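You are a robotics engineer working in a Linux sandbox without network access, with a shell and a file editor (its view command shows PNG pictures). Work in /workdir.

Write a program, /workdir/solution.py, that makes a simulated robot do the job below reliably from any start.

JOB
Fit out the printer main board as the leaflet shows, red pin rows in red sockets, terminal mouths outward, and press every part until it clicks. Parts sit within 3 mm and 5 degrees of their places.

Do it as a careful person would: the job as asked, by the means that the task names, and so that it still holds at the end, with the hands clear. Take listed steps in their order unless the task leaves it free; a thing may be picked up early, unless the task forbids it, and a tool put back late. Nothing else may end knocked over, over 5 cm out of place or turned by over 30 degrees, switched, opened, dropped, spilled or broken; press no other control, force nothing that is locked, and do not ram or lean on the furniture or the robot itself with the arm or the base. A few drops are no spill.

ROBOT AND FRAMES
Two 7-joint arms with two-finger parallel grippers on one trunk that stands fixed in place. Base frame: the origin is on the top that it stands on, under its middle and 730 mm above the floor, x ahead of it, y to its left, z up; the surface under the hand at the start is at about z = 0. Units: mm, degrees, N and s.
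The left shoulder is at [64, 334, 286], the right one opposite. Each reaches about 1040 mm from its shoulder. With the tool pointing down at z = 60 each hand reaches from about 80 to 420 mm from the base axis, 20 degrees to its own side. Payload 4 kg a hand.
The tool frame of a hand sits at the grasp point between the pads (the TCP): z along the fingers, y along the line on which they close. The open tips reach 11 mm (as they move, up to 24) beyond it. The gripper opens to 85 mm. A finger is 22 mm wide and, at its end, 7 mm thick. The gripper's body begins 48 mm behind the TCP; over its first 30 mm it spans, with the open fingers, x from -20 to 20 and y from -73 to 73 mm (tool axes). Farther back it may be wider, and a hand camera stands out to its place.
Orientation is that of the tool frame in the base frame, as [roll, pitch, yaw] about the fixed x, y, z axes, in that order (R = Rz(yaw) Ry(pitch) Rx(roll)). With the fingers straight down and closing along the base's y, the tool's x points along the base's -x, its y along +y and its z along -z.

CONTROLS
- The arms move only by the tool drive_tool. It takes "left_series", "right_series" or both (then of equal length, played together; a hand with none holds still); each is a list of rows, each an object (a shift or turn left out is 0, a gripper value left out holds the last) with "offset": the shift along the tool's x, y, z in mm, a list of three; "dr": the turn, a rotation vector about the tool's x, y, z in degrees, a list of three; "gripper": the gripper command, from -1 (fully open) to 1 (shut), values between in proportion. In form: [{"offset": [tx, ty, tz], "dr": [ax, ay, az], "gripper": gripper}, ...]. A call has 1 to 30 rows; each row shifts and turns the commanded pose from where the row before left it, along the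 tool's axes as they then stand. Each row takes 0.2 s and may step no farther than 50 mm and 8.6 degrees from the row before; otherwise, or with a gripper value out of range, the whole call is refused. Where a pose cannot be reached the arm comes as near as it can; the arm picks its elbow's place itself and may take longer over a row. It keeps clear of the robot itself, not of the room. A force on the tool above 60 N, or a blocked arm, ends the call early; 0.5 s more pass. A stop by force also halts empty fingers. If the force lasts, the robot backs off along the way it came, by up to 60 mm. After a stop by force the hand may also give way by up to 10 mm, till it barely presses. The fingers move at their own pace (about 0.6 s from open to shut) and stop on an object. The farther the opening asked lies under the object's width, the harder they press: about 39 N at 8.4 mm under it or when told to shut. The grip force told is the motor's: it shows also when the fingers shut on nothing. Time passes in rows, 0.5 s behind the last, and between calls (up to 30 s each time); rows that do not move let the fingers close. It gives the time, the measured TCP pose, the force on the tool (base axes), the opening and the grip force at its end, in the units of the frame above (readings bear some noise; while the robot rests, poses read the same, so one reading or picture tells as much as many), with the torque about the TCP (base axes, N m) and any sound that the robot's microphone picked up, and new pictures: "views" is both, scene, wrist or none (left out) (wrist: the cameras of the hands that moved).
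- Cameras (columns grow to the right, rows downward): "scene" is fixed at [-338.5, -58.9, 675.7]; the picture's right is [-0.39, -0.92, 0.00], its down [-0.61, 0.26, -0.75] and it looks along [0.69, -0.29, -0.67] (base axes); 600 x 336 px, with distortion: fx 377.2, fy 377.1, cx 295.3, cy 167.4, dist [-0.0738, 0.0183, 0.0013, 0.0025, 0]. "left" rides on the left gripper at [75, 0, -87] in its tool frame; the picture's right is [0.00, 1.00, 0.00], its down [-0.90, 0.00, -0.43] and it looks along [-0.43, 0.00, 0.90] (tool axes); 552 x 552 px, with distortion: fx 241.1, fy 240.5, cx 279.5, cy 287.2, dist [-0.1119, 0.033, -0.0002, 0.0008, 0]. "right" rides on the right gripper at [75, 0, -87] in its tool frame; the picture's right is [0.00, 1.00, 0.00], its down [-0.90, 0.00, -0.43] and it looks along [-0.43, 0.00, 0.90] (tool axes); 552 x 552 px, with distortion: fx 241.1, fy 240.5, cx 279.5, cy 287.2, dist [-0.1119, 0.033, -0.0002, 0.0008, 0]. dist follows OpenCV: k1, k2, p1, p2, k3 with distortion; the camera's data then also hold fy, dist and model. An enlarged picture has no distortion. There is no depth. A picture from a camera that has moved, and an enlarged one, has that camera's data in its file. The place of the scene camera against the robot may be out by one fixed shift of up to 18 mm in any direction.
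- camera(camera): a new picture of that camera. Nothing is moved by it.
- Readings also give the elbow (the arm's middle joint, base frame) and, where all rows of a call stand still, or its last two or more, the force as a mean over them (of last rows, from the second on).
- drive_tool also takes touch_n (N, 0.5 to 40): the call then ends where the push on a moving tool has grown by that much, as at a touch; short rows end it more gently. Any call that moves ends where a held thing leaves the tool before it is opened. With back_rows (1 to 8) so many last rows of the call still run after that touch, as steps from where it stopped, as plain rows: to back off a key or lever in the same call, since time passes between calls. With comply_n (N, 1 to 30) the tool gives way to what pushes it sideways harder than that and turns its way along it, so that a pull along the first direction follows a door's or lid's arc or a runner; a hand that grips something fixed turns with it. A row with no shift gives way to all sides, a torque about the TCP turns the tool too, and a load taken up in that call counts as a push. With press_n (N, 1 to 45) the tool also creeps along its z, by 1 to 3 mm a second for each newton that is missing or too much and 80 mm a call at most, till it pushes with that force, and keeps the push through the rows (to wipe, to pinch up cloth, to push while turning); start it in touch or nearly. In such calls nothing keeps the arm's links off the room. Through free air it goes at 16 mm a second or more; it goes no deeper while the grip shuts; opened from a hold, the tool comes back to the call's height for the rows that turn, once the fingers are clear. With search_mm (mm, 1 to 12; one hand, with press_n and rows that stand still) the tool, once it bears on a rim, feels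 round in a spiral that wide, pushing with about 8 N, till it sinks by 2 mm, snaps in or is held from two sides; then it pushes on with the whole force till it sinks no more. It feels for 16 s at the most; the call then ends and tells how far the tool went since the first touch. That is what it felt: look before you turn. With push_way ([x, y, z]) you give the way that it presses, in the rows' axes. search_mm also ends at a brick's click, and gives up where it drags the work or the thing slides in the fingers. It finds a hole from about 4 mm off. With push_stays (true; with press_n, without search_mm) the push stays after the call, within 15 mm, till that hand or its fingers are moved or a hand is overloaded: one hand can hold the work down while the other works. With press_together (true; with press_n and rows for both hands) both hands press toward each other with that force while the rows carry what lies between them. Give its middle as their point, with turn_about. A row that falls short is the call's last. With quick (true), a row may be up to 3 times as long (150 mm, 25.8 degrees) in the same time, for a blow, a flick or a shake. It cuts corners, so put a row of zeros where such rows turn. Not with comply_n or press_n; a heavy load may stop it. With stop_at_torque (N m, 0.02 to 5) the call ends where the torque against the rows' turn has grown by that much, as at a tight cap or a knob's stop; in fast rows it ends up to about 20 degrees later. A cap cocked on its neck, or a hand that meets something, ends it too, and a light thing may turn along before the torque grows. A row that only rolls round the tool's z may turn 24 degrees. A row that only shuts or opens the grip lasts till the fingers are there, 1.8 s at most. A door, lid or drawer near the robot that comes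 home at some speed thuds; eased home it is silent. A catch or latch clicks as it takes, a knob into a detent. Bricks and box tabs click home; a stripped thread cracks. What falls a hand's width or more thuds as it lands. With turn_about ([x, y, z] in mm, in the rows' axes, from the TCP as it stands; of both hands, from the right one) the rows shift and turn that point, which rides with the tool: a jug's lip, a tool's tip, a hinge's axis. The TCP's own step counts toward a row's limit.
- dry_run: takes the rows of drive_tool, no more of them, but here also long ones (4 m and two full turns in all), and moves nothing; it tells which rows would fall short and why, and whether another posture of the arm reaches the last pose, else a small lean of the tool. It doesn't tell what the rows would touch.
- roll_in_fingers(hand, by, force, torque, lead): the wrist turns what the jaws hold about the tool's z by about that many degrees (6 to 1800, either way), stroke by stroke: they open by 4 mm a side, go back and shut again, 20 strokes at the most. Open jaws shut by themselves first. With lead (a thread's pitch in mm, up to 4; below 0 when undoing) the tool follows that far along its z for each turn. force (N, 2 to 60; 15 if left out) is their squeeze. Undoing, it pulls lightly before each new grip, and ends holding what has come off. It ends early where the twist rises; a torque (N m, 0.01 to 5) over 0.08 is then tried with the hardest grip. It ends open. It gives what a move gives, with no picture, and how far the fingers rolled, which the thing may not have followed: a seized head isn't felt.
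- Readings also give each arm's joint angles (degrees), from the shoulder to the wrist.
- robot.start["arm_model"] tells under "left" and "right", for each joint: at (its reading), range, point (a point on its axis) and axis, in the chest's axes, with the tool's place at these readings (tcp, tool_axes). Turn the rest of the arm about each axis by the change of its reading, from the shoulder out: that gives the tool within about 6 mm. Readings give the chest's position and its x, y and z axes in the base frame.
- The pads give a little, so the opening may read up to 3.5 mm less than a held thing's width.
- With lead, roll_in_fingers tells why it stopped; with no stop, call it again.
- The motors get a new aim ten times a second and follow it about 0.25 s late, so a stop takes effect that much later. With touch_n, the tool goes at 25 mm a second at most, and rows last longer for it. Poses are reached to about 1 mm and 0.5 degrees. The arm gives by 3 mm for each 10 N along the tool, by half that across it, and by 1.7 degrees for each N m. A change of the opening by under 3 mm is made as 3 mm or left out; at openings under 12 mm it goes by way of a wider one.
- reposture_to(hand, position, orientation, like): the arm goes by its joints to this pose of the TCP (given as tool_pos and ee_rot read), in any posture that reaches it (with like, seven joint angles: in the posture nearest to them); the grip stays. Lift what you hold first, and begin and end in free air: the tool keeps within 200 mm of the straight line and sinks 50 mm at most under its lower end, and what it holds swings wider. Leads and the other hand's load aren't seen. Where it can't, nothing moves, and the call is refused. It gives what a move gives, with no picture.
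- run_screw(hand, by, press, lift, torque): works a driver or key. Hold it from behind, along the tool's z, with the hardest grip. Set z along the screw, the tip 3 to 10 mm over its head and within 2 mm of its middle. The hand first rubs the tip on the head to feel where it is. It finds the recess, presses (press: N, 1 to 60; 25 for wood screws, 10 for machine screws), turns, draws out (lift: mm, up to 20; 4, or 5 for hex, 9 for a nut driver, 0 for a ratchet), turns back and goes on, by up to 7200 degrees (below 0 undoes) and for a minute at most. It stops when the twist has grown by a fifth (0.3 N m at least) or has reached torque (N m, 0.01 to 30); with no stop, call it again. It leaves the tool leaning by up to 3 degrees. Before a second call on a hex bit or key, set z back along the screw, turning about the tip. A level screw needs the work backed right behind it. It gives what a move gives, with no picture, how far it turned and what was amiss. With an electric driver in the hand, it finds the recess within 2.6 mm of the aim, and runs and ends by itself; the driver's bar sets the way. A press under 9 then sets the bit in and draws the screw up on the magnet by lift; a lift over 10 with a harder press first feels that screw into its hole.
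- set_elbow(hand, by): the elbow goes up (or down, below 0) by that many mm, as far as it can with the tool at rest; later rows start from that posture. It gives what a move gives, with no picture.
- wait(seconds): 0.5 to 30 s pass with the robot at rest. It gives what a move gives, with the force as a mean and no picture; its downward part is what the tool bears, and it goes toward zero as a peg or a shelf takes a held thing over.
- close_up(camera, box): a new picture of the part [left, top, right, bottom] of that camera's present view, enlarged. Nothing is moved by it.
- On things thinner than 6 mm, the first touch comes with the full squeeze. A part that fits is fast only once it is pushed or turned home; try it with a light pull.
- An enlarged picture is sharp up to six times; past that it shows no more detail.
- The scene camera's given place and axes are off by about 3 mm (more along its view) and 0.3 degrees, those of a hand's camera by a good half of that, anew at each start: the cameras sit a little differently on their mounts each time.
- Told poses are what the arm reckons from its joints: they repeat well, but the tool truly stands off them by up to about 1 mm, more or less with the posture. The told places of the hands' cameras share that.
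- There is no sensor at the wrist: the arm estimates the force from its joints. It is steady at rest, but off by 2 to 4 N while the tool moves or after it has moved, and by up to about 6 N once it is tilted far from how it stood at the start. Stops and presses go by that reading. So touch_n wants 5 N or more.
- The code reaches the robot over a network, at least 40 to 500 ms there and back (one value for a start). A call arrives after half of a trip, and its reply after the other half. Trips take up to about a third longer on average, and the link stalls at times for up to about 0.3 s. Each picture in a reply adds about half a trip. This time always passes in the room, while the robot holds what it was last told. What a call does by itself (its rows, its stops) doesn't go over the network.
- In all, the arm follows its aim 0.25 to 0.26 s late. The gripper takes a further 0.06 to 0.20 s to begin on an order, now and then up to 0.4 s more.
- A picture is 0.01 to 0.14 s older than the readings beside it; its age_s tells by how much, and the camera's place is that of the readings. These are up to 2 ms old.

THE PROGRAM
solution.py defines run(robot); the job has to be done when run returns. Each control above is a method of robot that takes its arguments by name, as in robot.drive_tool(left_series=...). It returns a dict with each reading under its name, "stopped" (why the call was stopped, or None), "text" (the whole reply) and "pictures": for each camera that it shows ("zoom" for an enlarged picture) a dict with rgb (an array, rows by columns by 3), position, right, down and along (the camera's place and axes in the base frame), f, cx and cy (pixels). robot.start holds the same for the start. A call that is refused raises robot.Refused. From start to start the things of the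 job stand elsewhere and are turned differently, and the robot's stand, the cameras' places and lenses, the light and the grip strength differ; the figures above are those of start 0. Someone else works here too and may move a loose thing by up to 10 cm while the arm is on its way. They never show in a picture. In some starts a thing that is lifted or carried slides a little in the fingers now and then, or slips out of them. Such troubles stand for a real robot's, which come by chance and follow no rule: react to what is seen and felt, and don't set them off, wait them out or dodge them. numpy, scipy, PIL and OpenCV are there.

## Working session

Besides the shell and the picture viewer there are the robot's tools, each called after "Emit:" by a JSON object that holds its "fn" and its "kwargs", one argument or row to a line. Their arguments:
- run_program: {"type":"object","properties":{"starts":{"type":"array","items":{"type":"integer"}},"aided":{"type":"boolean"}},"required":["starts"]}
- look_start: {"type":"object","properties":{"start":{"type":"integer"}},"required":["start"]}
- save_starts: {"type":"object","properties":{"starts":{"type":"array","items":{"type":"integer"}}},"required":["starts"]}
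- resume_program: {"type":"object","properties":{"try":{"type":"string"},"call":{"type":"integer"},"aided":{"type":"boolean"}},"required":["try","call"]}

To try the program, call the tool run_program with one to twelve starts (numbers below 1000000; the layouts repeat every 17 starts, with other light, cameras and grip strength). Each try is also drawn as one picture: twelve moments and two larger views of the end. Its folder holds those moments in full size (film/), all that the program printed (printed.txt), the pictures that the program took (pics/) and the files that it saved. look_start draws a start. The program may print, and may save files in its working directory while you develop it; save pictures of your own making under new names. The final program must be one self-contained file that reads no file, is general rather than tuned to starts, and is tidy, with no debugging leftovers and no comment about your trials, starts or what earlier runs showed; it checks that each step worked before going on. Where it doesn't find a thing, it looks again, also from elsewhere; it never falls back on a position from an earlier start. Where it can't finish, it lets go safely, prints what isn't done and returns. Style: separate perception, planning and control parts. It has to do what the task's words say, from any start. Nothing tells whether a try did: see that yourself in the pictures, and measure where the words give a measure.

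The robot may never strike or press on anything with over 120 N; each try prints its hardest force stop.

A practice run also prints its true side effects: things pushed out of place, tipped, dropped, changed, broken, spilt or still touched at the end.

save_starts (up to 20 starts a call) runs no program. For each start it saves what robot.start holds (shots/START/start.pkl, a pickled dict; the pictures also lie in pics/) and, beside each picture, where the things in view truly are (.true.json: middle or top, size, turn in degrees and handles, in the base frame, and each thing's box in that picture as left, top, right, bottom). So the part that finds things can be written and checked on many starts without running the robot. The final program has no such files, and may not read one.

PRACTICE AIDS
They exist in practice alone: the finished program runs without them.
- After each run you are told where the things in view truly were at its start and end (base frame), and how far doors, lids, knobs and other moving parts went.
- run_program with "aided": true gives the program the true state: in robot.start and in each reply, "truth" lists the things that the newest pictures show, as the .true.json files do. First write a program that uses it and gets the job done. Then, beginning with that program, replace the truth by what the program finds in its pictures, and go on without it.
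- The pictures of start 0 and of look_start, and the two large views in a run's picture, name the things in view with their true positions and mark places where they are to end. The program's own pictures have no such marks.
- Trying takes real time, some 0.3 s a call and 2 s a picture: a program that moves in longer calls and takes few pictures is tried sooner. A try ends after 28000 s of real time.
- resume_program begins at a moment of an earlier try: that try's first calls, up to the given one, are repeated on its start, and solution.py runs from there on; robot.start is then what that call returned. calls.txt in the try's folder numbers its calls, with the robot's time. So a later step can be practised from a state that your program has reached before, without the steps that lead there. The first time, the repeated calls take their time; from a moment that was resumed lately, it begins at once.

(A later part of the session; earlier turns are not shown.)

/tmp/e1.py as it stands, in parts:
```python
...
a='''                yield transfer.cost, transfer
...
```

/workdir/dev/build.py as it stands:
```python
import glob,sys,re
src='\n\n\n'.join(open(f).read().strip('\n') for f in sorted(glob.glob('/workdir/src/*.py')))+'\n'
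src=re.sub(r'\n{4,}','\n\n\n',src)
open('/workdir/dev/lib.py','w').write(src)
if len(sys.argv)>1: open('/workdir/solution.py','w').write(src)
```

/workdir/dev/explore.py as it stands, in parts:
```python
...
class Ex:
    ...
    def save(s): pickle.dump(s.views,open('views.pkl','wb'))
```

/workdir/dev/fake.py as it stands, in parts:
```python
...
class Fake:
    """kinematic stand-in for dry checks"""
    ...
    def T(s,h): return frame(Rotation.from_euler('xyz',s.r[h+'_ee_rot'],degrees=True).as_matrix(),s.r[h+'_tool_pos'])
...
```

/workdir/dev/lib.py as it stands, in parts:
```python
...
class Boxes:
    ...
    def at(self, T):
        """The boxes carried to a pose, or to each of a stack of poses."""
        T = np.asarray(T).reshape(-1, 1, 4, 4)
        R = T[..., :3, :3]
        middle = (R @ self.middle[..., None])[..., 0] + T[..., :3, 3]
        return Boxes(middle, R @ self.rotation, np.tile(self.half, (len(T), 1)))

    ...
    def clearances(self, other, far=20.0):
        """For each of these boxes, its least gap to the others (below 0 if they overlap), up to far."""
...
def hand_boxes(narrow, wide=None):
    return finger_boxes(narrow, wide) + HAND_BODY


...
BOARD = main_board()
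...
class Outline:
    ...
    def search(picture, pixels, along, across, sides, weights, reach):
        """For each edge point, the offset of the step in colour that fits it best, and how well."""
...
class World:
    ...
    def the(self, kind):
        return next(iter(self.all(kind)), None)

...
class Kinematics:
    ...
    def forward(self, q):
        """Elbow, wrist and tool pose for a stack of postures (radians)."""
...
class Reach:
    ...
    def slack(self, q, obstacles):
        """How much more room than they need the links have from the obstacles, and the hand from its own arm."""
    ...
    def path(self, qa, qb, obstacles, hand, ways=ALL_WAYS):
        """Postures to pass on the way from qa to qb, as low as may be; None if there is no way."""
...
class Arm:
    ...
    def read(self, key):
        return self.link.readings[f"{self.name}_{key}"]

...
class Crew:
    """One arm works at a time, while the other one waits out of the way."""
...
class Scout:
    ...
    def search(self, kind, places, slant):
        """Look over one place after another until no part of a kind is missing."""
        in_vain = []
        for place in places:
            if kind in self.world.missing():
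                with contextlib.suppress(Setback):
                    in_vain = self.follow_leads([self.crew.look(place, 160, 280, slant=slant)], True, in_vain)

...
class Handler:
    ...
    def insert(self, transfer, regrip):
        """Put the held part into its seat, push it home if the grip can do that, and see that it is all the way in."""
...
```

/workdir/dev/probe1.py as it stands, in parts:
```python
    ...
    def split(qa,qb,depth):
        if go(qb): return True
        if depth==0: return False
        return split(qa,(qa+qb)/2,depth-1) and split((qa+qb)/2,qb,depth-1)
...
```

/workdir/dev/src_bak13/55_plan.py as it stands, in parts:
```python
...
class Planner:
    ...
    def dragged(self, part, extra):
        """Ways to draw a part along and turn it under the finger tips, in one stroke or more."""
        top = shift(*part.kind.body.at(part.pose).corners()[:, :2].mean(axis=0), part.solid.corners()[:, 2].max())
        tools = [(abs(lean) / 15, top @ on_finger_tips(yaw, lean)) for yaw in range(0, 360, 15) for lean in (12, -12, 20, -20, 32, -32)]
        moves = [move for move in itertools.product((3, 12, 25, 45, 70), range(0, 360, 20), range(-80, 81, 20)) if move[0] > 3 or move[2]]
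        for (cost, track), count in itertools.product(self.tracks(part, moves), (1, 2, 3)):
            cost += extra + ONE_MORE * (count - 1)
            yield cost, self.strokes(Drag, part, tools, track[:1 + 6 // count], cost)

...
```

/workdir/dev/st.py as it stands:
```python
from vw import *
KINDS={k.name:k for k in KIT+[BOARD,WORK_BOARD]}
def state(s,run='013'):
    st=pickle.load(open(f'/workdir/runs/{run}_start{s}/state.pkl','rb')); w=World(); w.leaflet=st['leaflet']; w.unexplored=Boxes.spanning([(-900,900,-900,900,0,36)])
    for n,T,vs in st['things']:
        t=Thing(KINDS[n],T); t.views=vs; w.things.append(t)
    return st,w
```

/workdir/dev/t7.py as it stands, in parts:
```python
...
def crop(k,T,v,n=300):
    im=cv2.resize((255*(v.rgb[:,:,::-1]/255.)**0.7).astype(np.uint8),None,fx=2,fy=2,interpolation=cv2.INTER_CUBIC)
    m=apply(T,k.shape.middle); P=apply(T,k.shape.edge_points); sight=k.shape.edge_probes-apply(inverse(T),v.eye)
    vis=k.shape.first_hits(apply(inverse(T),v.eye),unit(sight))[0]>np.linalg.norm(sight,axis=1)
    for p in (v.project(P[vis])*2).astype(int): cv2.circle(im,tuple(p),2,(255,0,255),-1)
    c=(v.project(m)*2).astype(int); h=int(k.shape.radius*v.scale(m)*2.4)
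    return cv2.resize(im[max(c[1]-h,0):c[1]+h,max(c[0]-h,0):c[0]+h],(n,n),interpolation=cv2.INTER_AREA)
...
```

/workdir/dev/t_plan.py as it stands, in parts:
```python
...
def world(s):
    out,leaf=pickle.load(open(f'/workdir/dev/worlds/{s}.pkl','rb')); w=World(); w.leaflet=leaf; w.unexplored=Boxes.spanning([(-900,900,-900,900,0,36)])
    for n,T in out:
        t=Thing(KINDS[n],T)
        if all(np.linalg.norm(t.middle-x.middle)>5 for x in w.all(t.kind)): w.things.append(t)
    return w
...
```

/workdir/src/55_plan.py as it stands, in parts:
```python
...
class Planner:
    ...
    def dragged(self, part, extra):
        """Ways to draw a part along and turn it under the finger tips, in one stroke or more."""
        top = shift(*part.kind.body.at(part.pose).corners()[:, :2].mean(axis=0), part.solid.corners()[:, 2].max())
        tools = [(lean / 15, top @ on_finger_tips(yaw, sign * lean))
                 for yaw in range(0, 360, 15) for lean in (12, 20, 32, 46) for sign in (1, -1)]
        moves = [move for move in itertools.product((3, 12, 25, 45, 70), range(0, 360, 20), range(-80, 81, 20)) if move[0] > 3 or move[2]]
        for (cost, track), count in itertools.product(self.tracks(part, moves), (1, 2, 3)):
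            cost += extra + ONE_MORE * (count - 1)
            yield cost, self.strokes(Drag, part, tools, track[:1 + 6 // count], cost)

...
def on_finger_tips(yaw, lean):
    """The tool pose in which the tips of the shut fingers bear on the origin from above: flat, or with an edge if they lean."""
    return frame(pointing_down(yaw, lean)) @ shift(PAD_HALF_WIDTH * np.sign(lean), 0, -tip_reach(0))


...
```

```bash
cd /workdir/dev; export OMP_NUM_THREADS=1; cat > t99.py <<'E'
from t_plan import *
w=world(1); c=Crew(Fake(1),w); a=c.arms['right']; b=w.the(BOARD)
qa=np.radians([-53.0, 9.2, 13.0, 90.4, -2.2, 80.4, -123.8]); qb=np.radians([-19.4, 53.5, -0.9, 89.7, -14.3, 83.2, -12.6])
for s in np.linspace(0,1,11):
    q=qa+s*(qb-qa); T=a.reach.kin.forward(q)[2][0]
    print('%.1f'%s,T[:3,3].round(),'hand to board %.0f'%hand_boxes(0).at(T).clearances(b.solid,400).min(),'links %.0f'%(a.reach.slack(q[None],b.solid)[0]+8))
E
python3 t99.py; cd ..; cat > solution.py <<'E'
def run(robot):
    r=robot.camera(camera='scene')
    print([(t['name'],t['centre']) for t in r.get('truth',[]) if 'printer' in t['name']])
E
```

```text
0.0 [ 230. -670.  340.] hand to board 400 links 206
0.1 [ 264. -653.  311.] hand to board 296 links 208
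0.2 [ 295. -632.  282.] hand to board 287 links 211
0.3 [ 322. -606.  254.] hand to board 258 links 215
0.4 [ 345. -576.  225.] hand to board 239 links 218
0.5 [ 363. -543.  198.] hand to board 206 links 220
0.6 [ 377. -508.  171.] hand to board 191 links 220
0.7 [ 385. -470.  146.] hand to board 163 links 220
0.8 [ 388. -432.  121.] hand to board 126 links 220
0.9 [ 386. -393.   99.] hand to board 88 links 220
1.0 [ 379. -355.   78.] hand to board 50 links 219
```

Emit:
{"fn": "resume_program", "kwargs": {
  "try": "042_start1",
  "call": 19,
  "aided": true
}}

```text
start 1: the program ran to its end; ended at 54 s after 1 calls; force stops 0; side effects: none; picture: runs/047_start1/film.png
truly, at the start (base frame, mm): printer main board middle [263.0, -249.0, 39.0], turned -45.0 degrees; stepper driver middle [160.0, -295.0, 19.0], turned -112.0 degrees; stepper driver middle [90.0, -81.0, 19.0], turned 109.0 degrees; stepper driver middle [183.0, -9.0, 11.0], turned 34.0 degrees; stepper driver middle [288.0, -144.0, 19.0], turned 103.0 degrees; stepper driver middle [234.0, -95.0, 19.0], turned -78.0 degrees; radio module middle [216.0, -134.0, 19.0], turned -135.0 degrees; board fuse middle [445.0, -253.0, 2.0], turned -31.0 degrees; board fuse middle [393.0, -329.0, 14.0], turned -134.0 degrees; terminal block middle [209.0, -350.0, 19.0], turned -18.0 degrees; terminal block middle [352.0, -223.0, 19.0], turned -87.0 degrees; fan bridge middle [81.0, -180.0, 26.0], turned -45.0 degrees; driver fan middle [277.0, -406.0, 19.0], turned -94.0 degrees; main board leaflet middle [420.0, -48.0, 133.0], turned -50.0 degrees; small work board middle [248.0, -247.0, 11.0], turned -45.0 degrees
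truly, at the end (base frame, mm): printer main board middle [263.0, -249.0, 39.0], turned -45.0 degrees; stepper driver middle [160.0, -295.0, 19.0], turned -112.0 degrees; stepper driver middle [90.0, -81.0, 19.0], turned 109.0 degrees; stepper driver middle [183.0, -9.0, 11.0], turned 34.0 degrees; stepper driver middle [288.0, -144.0, 19.0], turned 103.0 degrees; stepper driver middle [234.0, -95.0, 19.0], turned -78.0 degrees; radio module middle [216.0, -134.0, 19.0], turned -135.0 degrees; board fuse middle [445.0, -253.0, 2.0], turned -31.0 degrees; board fuse middle [388.0, -337.0, 14.0], turned -129.0 degrees; terminal block middle [209.0, -350.0, 19.0], turned -18.0 degrees; terminal block middle [352.0, -223.0, 19.0], turned -87.0 degrees; fan bridge middle [81.0, -180.0, 26.0], turned -45.0 degrees; driver fan middle [277.0, -406.0, 19.0], turned -94.0 degrees; small work board middle [248.0, -247.0, 11.0], turned -45.0 degrees; main board leaflet middle [420.0, -48.0, 133.0], turned -50.0 degrees
[('printer main board', [263.0, -249.0, 39.0])]
```

```bash
cd /workdir; cp dev/solution_038.py solution.py
```

```text
(no output)
```

```bash
cd /workdir/runs/042_start1/film; python3 -c "
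from PIL import Image,ImageDraw
import glob
fs=sorted(glob.glob('*.png')); W=Image.new('RGB',(1440,960))
for i,f in enumerate(fs):
    im=Image.open(f); w,h=im.size
    c=im.crop((int(w*.33),int(h*.42),int(w*.33)+180*w//640,int(h*.42)+160*w//640)).resize((360,320),Image.LANCZOS); ImageDraw.Draw(c).text((4,4),f,fill='red'); W.paste(c,(i%4*360,i//4*320))
W.save('/workdir/v/o.png')"
```

```text
(no output)
```

View /workdir/v/o.png

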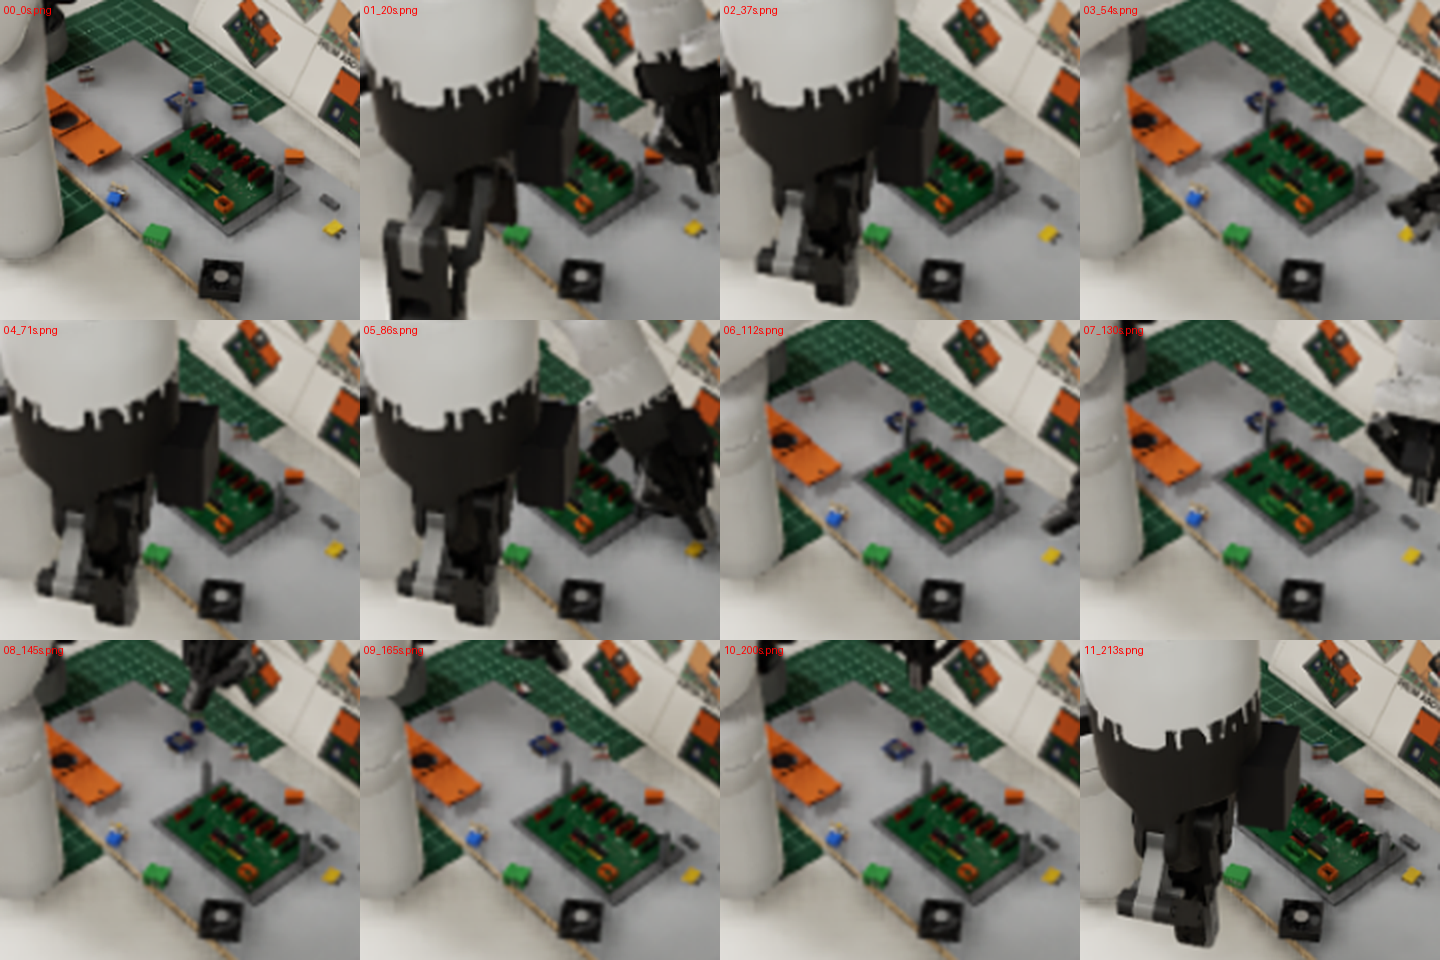

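```bash
cd /workdir/dev; export OMP_NUM_THREADS=1; cat > t99.py <<'E'
from t_plan import *
import re
w=world(1); c=Crew(Fake(1),w); a=c.arms['right']; b=w.the(BOARD)
tx=open('/workdir/runs/042_start1/texts.txt').read().split('--- ')
J={int(t.split()[0]):np.radians(eval(re.search(r'right_joint angles: (.*)',t).group(1))) for t in tx[1:] if 'right_joint angles' in t}
for i,j in((52,54),(54,56)):
  qa,qb=J[i],J[j]; print(i,j,np.degrees(qb-qa).round())
  for s in np.linspace(0,1,11):
    q=qa+s*(qb-qa); T=a.reach.kin.forward(q)[2][0]
    print('%.1f'%s,T[:3,3].round(),'hand to board %.0f'%hand_boxes(0).at(T).clearances(b.solid,400).min(),'links %.0f'%(a.reach.slack(q[None],b.solid)[0]+8))
E
python3 t99.py
```

```text
52 54 [ -2.  17.  -4. -29.   9.  46. 113.]
0.0 [ 397. -308.   88.] hand to board 42 links 191
0.1 [ 395. -308.   87.] hand to board 40 links 198
0.2 [ 393. -310.   86.] hand to board 39 links 206
0.3 [ 392. -312.   86.] hand to board 39 links 211
0.4 [ 390. -315.   88.] hand to board 40 links 214
0.5 [ 388. -318.   90.] hand to board 42 links 217
0.6 [ 387. -322.   93.] hand to board 41 links 220
0.7 [ 386. -326.   97.] hand to board 42 links 222
0.8 [ 385. -330.  102.] hand to board 47 links 222
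0.9 [ 384. -335.  108.] hand to board 53 links 218
1.0 [ 383. -339.  114.] hand to board 64 links 213
54 56 [ 35. -14.  -1.  22.  -8. -17.  -8.]
0.0 [ 383. -339.  114.] hand to board 64 links 213
0.1 [ 376. -316.  115.] hand to board 46 links 210
0.2 [ 366. -293.  116.] hand to board 31 links 207
0.3 [ 355. -272.  116.] hand to board 30 links 202
0.4 [ 342. -252.  117.] hand to board 33 links 195
0.5 [ 328. -233.  118.] hand to board 37 links 189
0.6 [ 312. -216.  118.] hand to board 51 links 183
0.7 [ 296. -201.  119.] hand to board 58 links 177
0.8 [ 278. -188.  119.] hand to board 40 links 170
0.9 [ 260. -176.  119.] hand to board 36 links 164
1.0 [ 241. -166.  120.] hand to board 32 links 158
```

```bash
cd /workdir/dev; export OMP_NUM_THREADS=1; cat > e22.py <<'E'
import re
f='/workdir/src/55_plan.py'; s=open(f).read()
a='''        tools = [(lean / 15, top @ on_finger_tips(yaw, sign * lean))
                 for yaw in range(0, 360, 15) for lean in (12, 20, 32, 46) for sign in (1, -1)]
'''
b='''        tools = [(abs(lean) / 15, top @ on_finger_tips(yaw, lean)) for yaw in range(0, 360, 15) for lean in (12, -12, 20, -20, 32, -32)]
'''
assert a in s; open(f,'w').write(s.replace(a,b))
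E
python3 e22.py; python3 build.py x; cp ../solution.py solution_048.py; cp -r ../src src_bak15; python3 -m pyflakes ../solution.py 2>&1 | head; python3 -c "import sys; sys.path.insert(0,'/workdir'); import solution; print('ok')"; rm -rf ../__pycache__; grep -n "open(\|pickle\|/workdir\|truth" ../solution.py | head; df -h /workdir | tail -1
```

```text
python3.13: No module named pyflakes
ok
1930:        yield from ((LAST_RESORT, self.into_the_open(part, LAST_RESORT)) for part in parts)
1933:        yield from ((2.4 * LAST_RESORT, self.into_the_open(thing, 2.4 * LAST_RESORT)) for thing in neighbours)
2116:    def into_the_open(self, part, extra):
/dev/vda        252G  3.8G   78G   5% /
```

Emit:
{"fn": "run_program", "kwargs": {
  "starts": [3075,3063,3064,3062,3071,3073,3076,3060,3061,3066,3067,3074],
  "aided": false
}}

```text
start 3075: the program ran to its end; ended at 1708 s after 843 calls; force stops 0; side effects: none; picture: runs/048_start3075/film.png
truly, at the start (base frame, mm): printer main board middle [263.0, -249.0, 39.0], turned -45.0 degrees; stepper driver middle [111.0, -40.0, 19.0], turned -4.0 degrees; stepper driver middle [159.0, 20.0, 7.0], turned 13.0 degrees; stepper driver middle [275.0, -112.0, 11.0], turned 44.0 degrees; stepper driver middle [174.0, -104.0, 19.0], turned 37.0 degrees; stepper driver middle [86.0, -87.0, 19.0], turned -55.0 degrees; radio module middle [173.0, -41.0, 19.0], turned 116.0 degrees; board fuse middle [401.0, -226.0, 2.0], turned 20.0 degrees; board fuse middle [366.0, -372.0, 14.0], turned 20.0 degrees; terminal block middle [341.0, -200.0, 19.0], turned 104.0 degrees; terminal block middle [217.0, -434.0, 7.0], turned -83.0 degrees; fan bridge middle [81.0, -180.0, 26.0], turned -45.0 degrees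; driver fan middle [280.0, -482.0, 7.0], turned 18.0 degrees; main board leaflet middle [510.0, -177.0, 133.0], turned -46.0 degrees; small work board middle [247.0, -247.0, 11.0], turned -45.0 degrees
truly, at the end (base frame, mm): printer main board middle [264.0, -250.0, 39.0], turned -45.0 degrees; stepper driver middle [281.0, -233.0, 36.0], turned -45.0 degrees; stepper driver middle [298.0, -250.0, 36.0], turned -45.0 degrees; stepper driver middle [315.0, -267.0, 36.0], turned -45.0 degrees; stepper driver middle [247.0, -199.0, 36.0], turned -45.0 degrees; stepper driver middle [264.0, -216.0, 36.0], turned -45.0 degrees; radio module middle [213.0, -235.0, 31.0], turned -45.0 degrees; board fuse middle [248.0, -260.0, 33.0], turned 135.0 degrees; board fuse middle [267.0, -279.0, 33.0], turned -45.0 degrees; terminal block middle [242.0, -284.0, 34.0], turned -45.0 degrees; terminal block middle [277.0, -311.0, 34.0], turned -45.0 degrees; fan bridge middle [281.0, -233.0, 61.0], turned 135.0 degrees; driver fan middle [281.0, -233.0, 68.0], turned 45.0 degrees
Setback: the red fuse did not come along with the finger tips.
Setback: the green terminal is not where it was.
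All parts are fitted.

start 3063: the program ran to its end; ended at 1373 s after 706 calls; force stops 0; side effects: none; picture: runs/048_start3063/film.png
truly, at the start (base frame, mm): printer main board middle [263.0, -249.0, 39.0], turned -45.0 degrees; stepper driver middle [105.0, -8.0, 11.0], turned -99.0 degrees; stepper driver middle [226.0, -107.0, 19.0], turned 160.0 degrees; stepper driver middle [201.0, -36.0, 12.0], turned 55.0 degrees; stepper driver middle [127.0, -89.0, 19.0], turned 147.0 degrees; stepper driver middle [173.0, 8.0, 9.0], turned 20.0 degrees; radio module middle [162.0, -148.0, 19.0], turned -83.0 degrees; board fuse middle [321.0, -186.0, 14.0], turned -50.0 degrees; board fuse middle [232.0, -326.0, 14.0], turned -131.0 degrees; terminal block middle [326.0, -411.0, 19.0], turned 127.0 degrees; terminal block middle [157.0, -374.0, 7.0], turned 90.0 degrees; fan bridge middle [81.0, -180.0, 26.0], turned -45.0 degrees; driver fan middle [232.0, -447.0, 7.0], turned -70.0 degrees; main board leaflet middle [467.0, -137.0, 133.0], turned -42.0 degrees; small work board middle [248.0, -247.0, 11.0], turned -45.0 degrees
truly, at the end (base frame, mm): printer main board middle [264.0, -251.0, 39.0], turned -45.0 degrees; stepper driver middle [315.0, -268.0, 36.0], turned -45.0 degrees; stepper driver middle [264.0, -217.0, 36.0], turned -45.0 degrees; stepper driver middle [247.0, -200.0, 36.0], turned -45.0 degrees; stepper driver middle [281.0, -234.0, 36.0], turned -45.0 degrees; stepper driver middle [298.0, -251.0, 36.0], turned -45.0 degrees; radio module middle [212.0, -236.0, 31.0], turned -45.0 degrees; board fuse middle [247.0, -261.0, 33.0], turned -45.0 degrees; board fuse middle [266.0, -280.0, 33.0],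 turned -45.0 degrees; terminal block middle [241.0, -285.0, 34.0], turned -45.0 degrees; terminal block middle [277.0, -311.0, 34.0], turned -45.0 degrees; fan bridge middle [281.0, -234.0, 61.0], turned 135.0 degrees; driver fan middle [281.0, -234.0, 68.0], turned -135.0 degrees; main board leaflet middle [467.0, -137.0, 133.0], turned -42.0 degrees
All parts are fitted.

start 3064: the program ran to its end; ended at 1644 s after 727 calls; force stops 0; side effects: none; picture: runs/048_start3064/film.png
truly, at the start (base frame, mm): printer main board middle [256.0, -239.0, 39.0], turned -46.0 degrees; stepper driver middle [110.0, -28.0, 19.0], turned -165.0 degrees; stepper driver middle [167.0, -50.0, 19.0], turned 5.0 degrees; stepper driver middle [159.0, 48.0, 7.0], turned 102.0 degrees; radio module middle [106.0, -96.0, 19.0], turned -117.0 degrees; board fuse middle [406.0, -305.0, 14.0], turned -63.0 degrees; board fuse middle [339.0, -319.0, 14.0], turned 60.0 degrees; terminal block middle [250.0, -350.0, 19.0], turned -146.0 degrees; terminal block middle [371.0, -248.0, 19.0], turned -117.0 degrees; fan bridge middle [76.0, -168.0, 26.0], turned -46.0 degrees; driver fan middle [260.0, -435.0, 15.0], turned -32.0 degrees; main board leaflet middle [437.0, -77.0, 133.0], turned -43.0 degrees; small work board middle [241.0, -238.0, 11.0], turned -46.0 degrees
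truly, at the end (base frame, mm): printer main board middle [257.0, -240.0, 39.0], turned -46.0 degrees; stepper driver middle [291.0, -241.0, 36.0], turned -46.0 degrees; stepper driver middle [275.0, -224.0, 36.0], turned -46.0 degrees; stepper driver middle [258.0, -206.0, 36.0], turned -46.0 degrees; stepper driver middle [308.0, -258.0, 36.0], turned -46.0 degrees; stepper driver middle [241.0, -189.0, 36.0], turned -46.0 degrees; radio module middle [206.0, -225.0, 31.0], turned -46.0 degrees; board fuse middle [240.0, -250.0, 34.0], turned -46.0 degrees; board fuse middle [259.0, -269.0, 33.0], turned -46.0 degrees; terminal block middle [234.0, -274.0, 34.0], turned -46.0 degrees; terminal block middle [269.0, -301.0, 34.0], turned -46.0 degrees; fan bridge middle [275.0, -224.0, 61.0], turned 134.0 degrees; driver fan middle [275.0, -224.0, 68.0], turned -46.0 degrees; main board leaflet middle [437.0, -77.0, 133.0], turned -43.0 degrees
Setback: no free way for the right arm.
Setback: a move of the right arm ended early: stopped (right hand): the held thing left the tool.
Setback: the stepper driver does not show in the fingers as it was taken.
All parts are fitted.

start 3062: the program ran to its end; ended at 1637 s after 810 calls; force stops 0; side effects: none; picture: runs/048_start3062/film.png
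truly, at the start (base frame, mm): printer main board middle [263.0, -249.0, 39.0], turned -45.0 degrees; stepper driver middle [156.0, -159.0, 19.0], turned -132.0 degrees; stepper driver middle [253.0, -85.0, 12.0], turned 45.0 degrees; stepper driver middle [222.0, -135.0, 19.0], turned -164.0 degrees; stepper driver middle [152.0, -77.0, 19.0], turned -147.0 degrees; stepper driver middle [174.0, -123.0, 19.0], turned -86.0 degrees; radio module middle [301.0, -151.0, 19.0], turned 122.0 degrees; board fuse middle [412.0, -315.0, 14.0], turned -123.0 degrees; board fuse middle [230.0, -418.0, 2.0], turned 38.0 degrees; terminal block middle [416.0, -233.0, 11.0], turned 153.0 degrees; terminal block middle [247.0, -381.0, 19.0], turned 75.0 degrees; fan bridge middle [81.0, -180.0, 26.0], turned -45.0 degrees; driver fan middle [150.0, -313.0, 17.0], turned 145.0 degrees; main board leaflet middle [437.0, -79.0, 133.0], turned -48.0 degrees; small work board middle [247.0, -247.0, 11.0], turned -45.0 degrees
truly, at the end (base frame, mm): printer main board middle [262.0, -250.0, 39.0], turned -45.0 degrees; stepper driver middle [296.0, -250.0, 36.0], turned -45.0 degrees; stepper driver middle [245.0, -199.0, 36.0], turned -45.0 degrees; stepper driver middle [262.0, -216.0, 36.0], turned -45.0 degrees; stepper driver middle [313.0, -267.0, 36.0], turned -45.0 degrees; stepper driver middle [279.0, -233.0, 36.0], turned -45.0 degrees; radio module middle [211.0, -235.0, 31.0], turned -45.0 degrees; board fuse middle [245.0, -260.0, 33.0], turned 135.0 degrees; board fuse middle [265.0, -279.0, 34.0], turned -45.0 degrees; terminal block middle [240.0, -284.0, 34.0], turned -45.0 degrees; terminal block middle [275.0, -311.0, 34.0], turned -44.0 degrees; fan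 bridge middle [279.0, -233.0, 61.0], turned 135.0 degrees; driver fan middle [279.0, -233.0, 68.0], turned -135.0 degrees; main board leaflet middle [437.0, -79.0, 133.0], turned -48.0 degrees
Setback: the stepper driver is not where it was.
Setback: a move of the right arm ended early: stopped (right hand): the held thing left the tool.
All parts are fitted.

start 3071: the program ran to its end; ended at 1546 s after 772 calls; force stops 0; side effects: none; picture: runs/048_start3071/film.png
truly, at the start (base frame, mm): printer main board middle [279.0, -194.0, 39.0], turned 133.0 degrees; stepper driver middle [144.0, 36.0, 9.0], turned 67.0 degrees; stepper driver middle [137.0, -27.0, 19.0], turned -58.0 degrees; stepper driver middle [184.0, -115.0, 19.0], turned 0.0 degrees; stepper driver middle [124.0, -134.0, 19.0], turned -46.0 degrees; stepper driver middle [175.0, -45.0, 19.0], turned -124.0 degrees; radio module middle [165.0, -279.0, 19.0], turned 30.0 degrees; board fuse middle [204.0, -256.0, 14.0], turned 31.0 degrees; board fuse middle [207.0, -382.0, 2.0], turned -158.0 degrees; terminal block middle [226.0, -337.0, 19.0], turned -75.0 degrees; terminal block middle [332.0, -293.0, 19.0], turned 30.0 degrees; fan bridge middle [81.0, -180.0, 26.0], turned -45.0 degrees; driver fan middle [233.0, -439.0, 7.0], turned -176.0 degrees; main board leaflet middle [457.0, -102.0, 133.0], turned -45.0 degrees
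truly, at the end (base frame, mm): printer main board middle [280.0, -196.0, 39.0], turned 132.0 degrees; stepper driver middle [262.0, -212.0, 36.0], turned 132.0 degrees; stepper driver middle [278.0, -230.0, 36.0], turned 132.0 degrees; stepper driver middle [230.0, -176.0, 36.0], turned 132.0 degrees; stepper driver middle [294.0, -248.0, 36.0], turned 132.0 degrees; stepper driver middle [246.0, -194.0, 36.0], turned 132.0 degrees; radio module middle [331.0, -214.0, 31.0], turned 132.0 degrees; board fuse middle [298.0, -187.0, 33.0], turned 132.0 degrees; board fuse middle [280.0, -167.0, 33.0], turned 132.0 degrees; terminal block middle [304.0, -163.0, 34.0], turned 132.0 degrees; terminal block middle [270.0, -135.0, 34.0], turned 132.0 degrees; fan bridge middle [262.0, -212.0, 61.0], turned -48.0 degrees; driver fan middle [262.0, -212.0, 68.0], turned 132.0 degrees; main board leaflet middle [457.0, -102.0, 133.0], turned -45.0 degrees
Setback: the green terminal is not where it was.
All parts are fitted.

start 3073: the program ran to its end; ended at 2270 s after 884 calls; force stops 0; side effects: none; picture: runs/048_start3073/film.png
truly, at the start (base frame, mm): printer main board middle [234.0, -451.0, 33.0], turned -41.0 degrees; stepper driver middle [165.0, 12.0, 11.0], turned 44.0 degrees; stepper driver middle [303.0, -151.0, 19.0], turned 64.0 degrees; stepper driver middle [178.0, -263.0, 19.0], turned -67.0 degrees; radio module middle [215.0, -92.0, 19.0], turned -78.0 degrees; board fuse middle [250.0, -308.0, 14.0], turned -102.0 degrees; board fuse middle [320.0, -243.0, 14.0], turned -39.0 degrees; terminal block middle [368.0, -256.0, 19.0], turned 2.0 degrees; terminal block middle [165.0, -344.0, 7.0], turned -177.0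 degrees; fan bridge middle [85.0, -176.0, 26.0], turned -45.0 degrees; driver fan middle [293.0, -370.0, 19.0], turned -145.0 degrees; main board leaflet middle [422.0, -82.0, 133.0], turned -46.0 degrees; small work board middle [251.0, -244.0, 11.0], turned -45.0 degrees
truly, at the end (base frame, mm): printer main board middle [232.0, -450.0, 33.0], turned -40.0 degrees; stepper driver middle [211.0, -401.0, 32.0], turned -41.0 degrees; stepper driver middle [247.0, -432.0, 33.0], turned -40.0 degrees; stepper driver middle [229.0, -416.0, 33.0], turned -40.0 degrees; radio module middle [180.0, -439.0, 23.0], turned -40.0 degrees; board fuse middle [216.0, -461.0, 26.0], turned -40.0 degrees; board fuse middle [237.0, -479.0, 26.0], turned -40.0 degrees; terminal block middle [212.0, -485.0, 24.0], turned -41.0 degrees; terminal block middle [250.0, -509.0, 25.0], turned -40.0 degrees; fan bridge middle [245.0, -434.0, 58.0], turned -40.0 degrees; driver fan middle [245.0, -434.0, 65.0], turned 140.0 degrees; main board leaflet middle [422.0, -82.0, 133.0], turned -46.0 degrees
Setback: the stepper driver is not where it was.
Setback: the fan faces the other way.
Setback: there is no way to take the fan.
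Setback: the fan is not where it was.
Setback: there is no way to take the fan.
Setback: there is no way to take the fan.
Setback: there is no way to take the fan.
All parts are fitted.

start 3076: the program ran to its end; ended at 1752 s after 732 calls; force stops 0; side effects: none; picture: runs/048_start3076/film.png
truly, at the start (base frame, mm): printer main board middle [203.0, -421.0, 33.0], turned 134.0 degrees; stepper driver middle [178.0, -31.0, 19.0], turned -152.0 degrees; stepper driver middle [105.0, -57.0, 19.0], turned -8.0 degrees; stepper driver middle [142.0, -74.0, 19.0], turned -147.0 degrees; stepper driver middle [252.0, -126.0, 19.0], turned -35.0 degrees; stepper driver middle [139.0, 45.0, 9.0], turned 112.0 degrees; radio module middle [206.0, -177.0, 19.0], turned -122.0 degrees; board fuse middle [372.0, -324.0, 14.0], turned -54.0 degrees; board fuse middle [334.0, -239.0, 14.0], turned 125.0 degrees; terminal block middle [228.0, -281.0, 19.0], turned 39.0 degrees; terminal block middle [469.0, -299.0, 12.0], turned 32.0 degrees; fan bridge middle [81.0, -180.0, 26.0], turned -45.0 degrees; driver fan middle [302.0, -366.0, 19.0], turned -107.0 degrees; main board leaflet middle [443.0, -95.0, 133.0], turned -45.0 degrees
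truly, at the end (base frame, mm): printer main board middle [207.0, -431.0, 33.0], turned 136.0 degrees; stepper driver middle [190.0, -448.0, 27.0], turned 136.0 degrees; stepper driver middle [173.0, -431.0, 27.0], turned 136.0 degrees; stepper driver middle [225.0, -481.0, 27.0], turned 136.0 degrees; radio module middle [259.0, -445.0, 29.0], turned 136.0 degrees; board fuse middle [224.0, -421.0, 30.0], turned -44.0 degrees; board fuse middle [205.0, -402.0, 30.0], turned -44.0 degrees; terminal block middle [229.0, -396.0, 33.0], turned 135.0 degrees; terminal block middle [194.0, -370.0, 32.0], turned 136.0 degrees; fan bridge middle [188.0, -450.0, 52.0], turned -44.0 degrees; driver fan middle [188.0, -450.0, 59.0], turned -134.0 degrees; main board leaflet middle [443.0, -95.0, 133.0], turned -45.0 degrees
All parts are fitted.

start 3060: the program ran to its end; ended at 1770 s after 850 calls; force stops 0; side effects: none; picture: runs/048_start3060/film.png
truly, at the start (base frame, mm): printer main board middle [263.0, -249.0, 39.0], turned -45.0 degrees; stepper driver middle [228.0, -79.0, 19.0], turned -162.0 degrees; stepper driver middle [211.0, -18.0, 7.0], turned -24.0 degrees; stepper driver middle [209.0, -110.0, 23.0], turned -45.0 degrees; stepper driver middle [35.0, -202.0, 11.0], turned 105.0 degrees; stepper driver middle [169.0, 15.0, 11.0], turned 43.0 degrees; radio module middle [105.0, -28.0, 19.0], turned -9.0 degrees; board fuse middle [205.0, -341.0, 14.0], turned -173.0 degrees; board fuse middle [327.0, -176.0, 14.0], turned 143.0 degrees; terminal block middle [303.0, -386.0, 19.0], turned 43.0 degrees; terminal block middle [339.0, -335.0, 19.0], turned -79.0 degrees; fan bridge middle [81.0, -180.0, 26.0], turned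 -45.0 degrees; driver fan middle [227.0, -397.0, 15.0], turned -52.0 degrees; main board leaflet middle [470.0, -93.0, 133.0], turned -50.0 degrees; small work board middle [247.0, -247.0, 11.0], turned -45.0 degrees
truly, at the end (base frame, mm): printer main board middle [264.0, -252.0, 39.0], turned -46.0 degrees; stepper driver middle [281.0, -235.0, 36.0], turned -46.0 degrees; stepper driver middle [298.0, -252.0, 36.0], turned -46.0 degrees; stepper driver middle [248.0, -201.0, 36.0], turned -46.0 degrees; stepper driver middle [315.0, -270.0, 36.0], turned -46.0 degrees; stepper driver middle [265.0, -218.0, 36.0], turned -46.0 degrees; radio module middle [213.0, -236.0, 31.0], turned -46.0 degrees; board fuse middle [247.0, -262.0, 33.0], turned -46.0 degrees; board fuse middle [266.0, -281.0, 33.0], turned -46.0 degrees; terminal block middle [241.0, -285.0, 34.0], turned -46.0 degrees; terminal block middle [276.0, -313.0, 34.0], turned -46.0 degrees; fan bridge middle [281.0, -235.0, 61.0], turned 134.0 degrees; driver fan middle [281.0, -235.0, 68.0], turned 44.0 degrees; main board leaflet middle [470.0, -93.0, 133.0], turned -50.0 degrees
Setback: the green terminal does not show in the fingers as it was taken.
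Setback: a move of the left arm ended early: stopped (left hand): the held thing left the tool.
Setback: the fan bridge does not show in the fingers as it was taken.
Setback: the fan does not show in the fingers as it was taken.
Setback: the fan has missed its seat.
All parts are fitted.

start 3061: the program ran to its end; ended at 1381 s after 682 calls; force stops 0; side effects: none; picture: runs/048_start3061/film.png
truly, at the start (base frame, mm): printer main board middle [263.0, -249.0, 39.0], turned -45.0 degrees; stepper driver middle [160.0, -295.0, 19.0], turned -112.0 degrees; stepper driver middle [90.0, -81.0, 19.0], turned 109.0 degrees; stepper driver middle [183.0, -9.0, 11.0], turned 34.0 degrees; stepper driver middle [288.0, -144.0, 19.0], turned 103.0 degrees; stepper driver middle [234.0, -95.0, 19.0], turned -78.0 degrees; radio module middle [216.0, -134.0, 19.0], turned -135.0 degrees; board fuse middle [445.0, -253.0, 2.0], turned -31.0 degrees; board fuse middle [393.0, -329.0, 14.0], turned -134.0 degrees; terminal block middle [209.0, -350.0, 19.0], turned -18.0 degrees; terminal block middle [352.0, -223.0, 19.0], turned -87.0 degrees; fan bridge middle [81.0, -180.0, 26.0], turned -45.0 degrees; driver fan middle [277.0, -406.0, 19.0], turned -94.0 degrees; main board leaflet middle [420.0, -48.0, 133.0], turned -50.0 degrees; small work board middle [248.0, -247.0, 11.0], turned -45.0 degrees
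truly, at the end (base frame, mm): printer main board middle [267.0, -252.0, 39.0], turned -45.0 degrees; stepper driver middle [301.0, -252.0, 36.0], turned -46.0 degrees; stepper driver middle [284.0, -235.0, 36.0], turned -46.0 degrees; stepper driver middle [318.0, -269.0, 36.0], turned -46.0 degrees; stepper driver middle [268.0, -218.0, 36.0], turned -45.0 degrees; stepper driver middle [251.0, -201.0, 36.0], turned -45.0 degrees; radio module middle [216.0, -236.0, 31.0], turned -46.0 degrees; board fuse middle [250.0, -261.0, 33.0], turned -45.0 degrees; board fuse middle [269.0, -281.0, 33.0], turned -45.0 degrees; terminal block middle [244.0, -285.0, 34.0], turned -45.0 degrees; terminal block middle [280.0, -313.0, 34.0], turned -45.0 degrees; fan bridge middle [284.0, -235.0, 61.0], turned 134.0 degrees; driver fan middle [284.0, -235.0, 68.0], turned -46.0 degrees; main board leaflet middle [420.0, -48.0, 133.0], turned -50.0 degrees
All parts are fitted.

start 3066: the program ran to its end; ended at 1385 s after 655 calls; force stops 0; side effects: none; picture: runs/048_start3066/film.png
truly, at the start (base frame, mm): printer main board middle [263.0, -249.0, 39.0], turned -45.0 degrees; stepper driver middle [139.0, -290.0, 19.0], turned 81.0 degrees; stepper driver middle [122.0, 8.0, 12.0], turned 142.0 degrees; stepper driver middle [176.0, -67.0, 19.0], turned -75.0 degrees; stepper driver middle [143.0, -147.0, 19.0], turned -57.0 degrees; stepper driver middle [276.0, -131.0, 19.0], turned 54.0 degrees; radio module middle [183.0, -120.0, 19.0], turned -59.0 degrees; board fuse middle [399.0, -353.0, 14.0], turned -160.0 degrees; board fuse middle [343.0, -171.0, 2.0], turned 116.0 degrees; terminal block middle [262.0, -426.0, 14.0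], turned 100.0 degrees; terminal block middle [230.0, -356.0, 19.0], turned -29.0 degrees; fan bridge middle [81.0, -180.0, 26.0], turned -45.0 degrees; driver fan middle [357.0, -326.0, 19.0], turned 63.0 degrees; main board leaflet middle [445.0, -79.0, 133.0], turned -49.0 degrees
truly, at the end (base frame, mm): printer main board middle [264.0, -251.0, 39.0], turned -45.0 degrees; stepper driver middle [280.0, -234.0, 36.0], turned -45.0 degrees; stepper driver middle [246.0, -200.0, 36.0], turned -45.0 degrees; stepper driver middle [315.0, -268.0, 36.0], turned -45.0 degrees; stepper driver middle [263.0, -217.0, 36.0], turned -45.0 degrees; stepper driver middle [297.0, -251.0, 36.0], turned -45.0 degrees; radio module middle [212.0, -236.0, 31.0], turned -45.0 degrees; board fuse middle [246.0, -261.0, 33.0], turned -45.0 degrees; board fuse middle [266.0, -280.0, 33.0], turned -45.0 degrees; terminal block middle [241.0, -285.0, 34.0], turned -45.0 degrees; terminal block middle [277.0, -312.0, 34.0], turned -45.0 degrees; fan bridge middle [280.0, -234.0, 61.0], turned -45.0 degrees; driver fan middle [280.0, -234.0, 68.0], turned 45.0 degrees; main board leaflet middle [445.0, -79.0, 133.0], turned -49.0 degrees
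All parts are fitted.

start 3067: the program ran to its end; ended at 2090 s after 731 calls; force stops 0; side effects: none; picture: runs/048_start3067/film.png
truly, at the start (base frame, mm): printer main board middle [272.0, -236.0, 39.0], turned -45.0 degrees; stepper driver middle [148.0, -139.0, 19.0], turned 54.0 degrees; stepper driver middle [93.0, -251.0, 9.0], turned -32.0 degrees; stepper driver middle [131.0, 21.0, 11.0], turned -96.0 degrees; stepper driver middle [179.0, -56.0, 19.0], turned -156.0 degrees; stepper driver middle [16.0, -179.0, 7.0], turned 145.0 degrees; radio module middle [241.0, -94.0, 19.0], turned -147.0 degrees; board fuse middle [341.0, -185.0, 14.0], turned -78.0 degrees; board fuse middle [375.0, -346.0, 14.0], turned 115.0 degrees; terminal block middle [165.0, -365.0, 7.0], turned -85.0 degrees; terminal block middle [206.0, -412.0, 7.0], turned 28.0 degrees; fan bridge middle [90.0, -168.0, 26.0], turned -45.0 degrees; driver fan middle [244.0, -354.0, 19.0], turned -25.0 degrees; main board leaflet middle [435.0, -53.0, 133.0], turned -38.0 degrees; small work board middle [256.0, -235.0, 11.0], turned -45.0 degrees
truly, at the end (base frame, mm): printer main board middle [272.0, -236.0, 39.0], turned -45.0 degrees; stepper driver middle [255.0, -186.0, 36.0], turned -44.0 degrees; stepper driver middle [272.0, -202.0, 36.0], turned -44.0 degrees; stepper driver middle [289.0, -219.0, 36.0], turned -45.0 degrees; stepper driver middle [56.0, 17.0, 7.0], turned -156.0 degrees; stepper driver middle [306.0, -236.0, 36.0], turned -45.0 degrees; radio module middle [241.0, -94.0, 19.0], turned -147.0 degrees; board fuse middle [341.0, -185.0, 14.0], turned -78.0 degrees; board fuse middle [375.0, -346.0, 14.0], turned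 115.0 degrees; terminal block middle [165.0, -365.0, 7.0], turned -85.0 degrees; terminal block middle [206.0, -412.0, 7.0], turned 28.0 degrees; fan bridge middle [90.0, -168.0, 26.0], turned -45.0 degrees; driver fan middle [244.0, -354.0, 19.0], turned -25.0 degrees; main board leaflet middle [435.0, -53.0, 133.0], turned -38.0 degrees
Setback: a move of the left arm ended early: stopped (left hand): the held thing left the tool.
Setback: there is no way to take the stepper driver.
Setback: there is no way to take the stepper driver.
Setback: there is no way to take the stepper driver.
Setback: there is no way to take the stepper driver.
Setback: there is no way to take the stepper driver.
Setback: there is no way to take the stepper driver.
Setback: there is no way to take the stepper driver.
Setback: there is no way to take the stepper driver.
Setback: there is no way to take the stepper driver.
Setback: there is no way to take the stepper driver.
Setback: there is no way to take the stepper driver.
Setback: there is no way to take the stepper driver.
Setback: there is no way to take the stepper driver.
Setback: there is no way to take the stepper driver.
Setback: there is no way to take the stepper driver.
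Setback: there is no way to take the stepper driver.
Setback: there is no way to take the stepper driver.
Setback: there is no way to take the stepper driver.
Setback: there is no way to take the stepper driver.
Setback: there is no way to take the stepper driver.
Not fitted: stepper driver, radio module, red fuse, yellow fuse, green terminal, orange terminal, fan bridge, fan.

start 3074: the program ran to its end; ended at 1687 s after 837 calls; force stops 0; side effects: none; picture: runs/048_start3074/film.png
truly, at the start (base frame, mm): printer main board middle [298.0, -229.0, 39.0], turned -45.0 degrees; stepper driver middle [167.0, 35.0, 13.0], turned 135.0 degrees; stepper driver middle [189.0, -266.0, 19.0], turned 165.0 degrees; stepper driver middle [187.0, -11.0, 19.0], turned -20.0 degrees; stepper driver middle [247.0, -59.0, 19.0], turned -143.0 degrees; stepper driver middle [311.0, -72.0, 7.0], turned 46.0 degrees; radio module middle [198.0, -136.0, 19.0], turned -45.0 degrees; board fuse middle [353.0, -334.0, 14.0], turned 105.0 degrees; board fuse middle [230.0, -292.0, 14.0], turned 153.0 degrees; terminal block middle [374.0, -181.0, 19.0], turned -107.0 degrees; terminal block middle [214.0, -357.0, 7.0], turned 166.0 degrees; fan bridge middle [116.0, -160.0, 26.0], turned -45.0 degrees; driver fan middle [261.0, -393.0, 14.0], turned -76.0 degrees; main board leaflet middle [490.0, -90.0, 133.0], turned -43.0 degrees; small work board middle [282.0, -228.0, 11.0], turned -45.0 degrees
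truly, at the end (base frame, mm): printer main board middle [296.0, -249.0, 39.0], turned -41.0 degrees; stepper driver middle [348.0, -262.0, 36.0], turned -41.0 degrees; stepper driver middle [330.0, -246.0, 36.0], turned -41.0 degrees; stepper driver middle [312.0, -231.0, 36.0], turned -41.0 degrees; stepper driver middle [276.0, -199.0, 36.0], turned -41.0 degrees; stepper driver middle [294.0, -215.0, 36.0], turned -41.0 degrees; radio module middle [244.0, -237.0, 31.0], turned -41.0 degrees; board fuse middle [280.0, -260.0, 33.0], turned -41.0 degrees; board fuse middle [300.0, -278.0, 33.0], turned -41.0 degrees; terminal block middle [276.0, -284.0, 34.0], turned -41.0 degrees; terminal block middle [313.0, -309.0, 34.0], turned -41.0 degrees; fan bridge middle [312.0, -231.0, 61.0], turned 139.0 degrees; driver fan middle [312.0, -231.0, 68.0], turned -41.0 degrees; main board leaflet middle [492.0, -85.0, 133.0], turned -44.0 degrees
Setback: the main board is not where it was.
Setback: a move of the left arm ended early: stopped (left hand): the held thing left the tool.
Setback: a move of the right arm ended early: stopped (right hand): the held thing left the tool.
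All parts are fitted.
```

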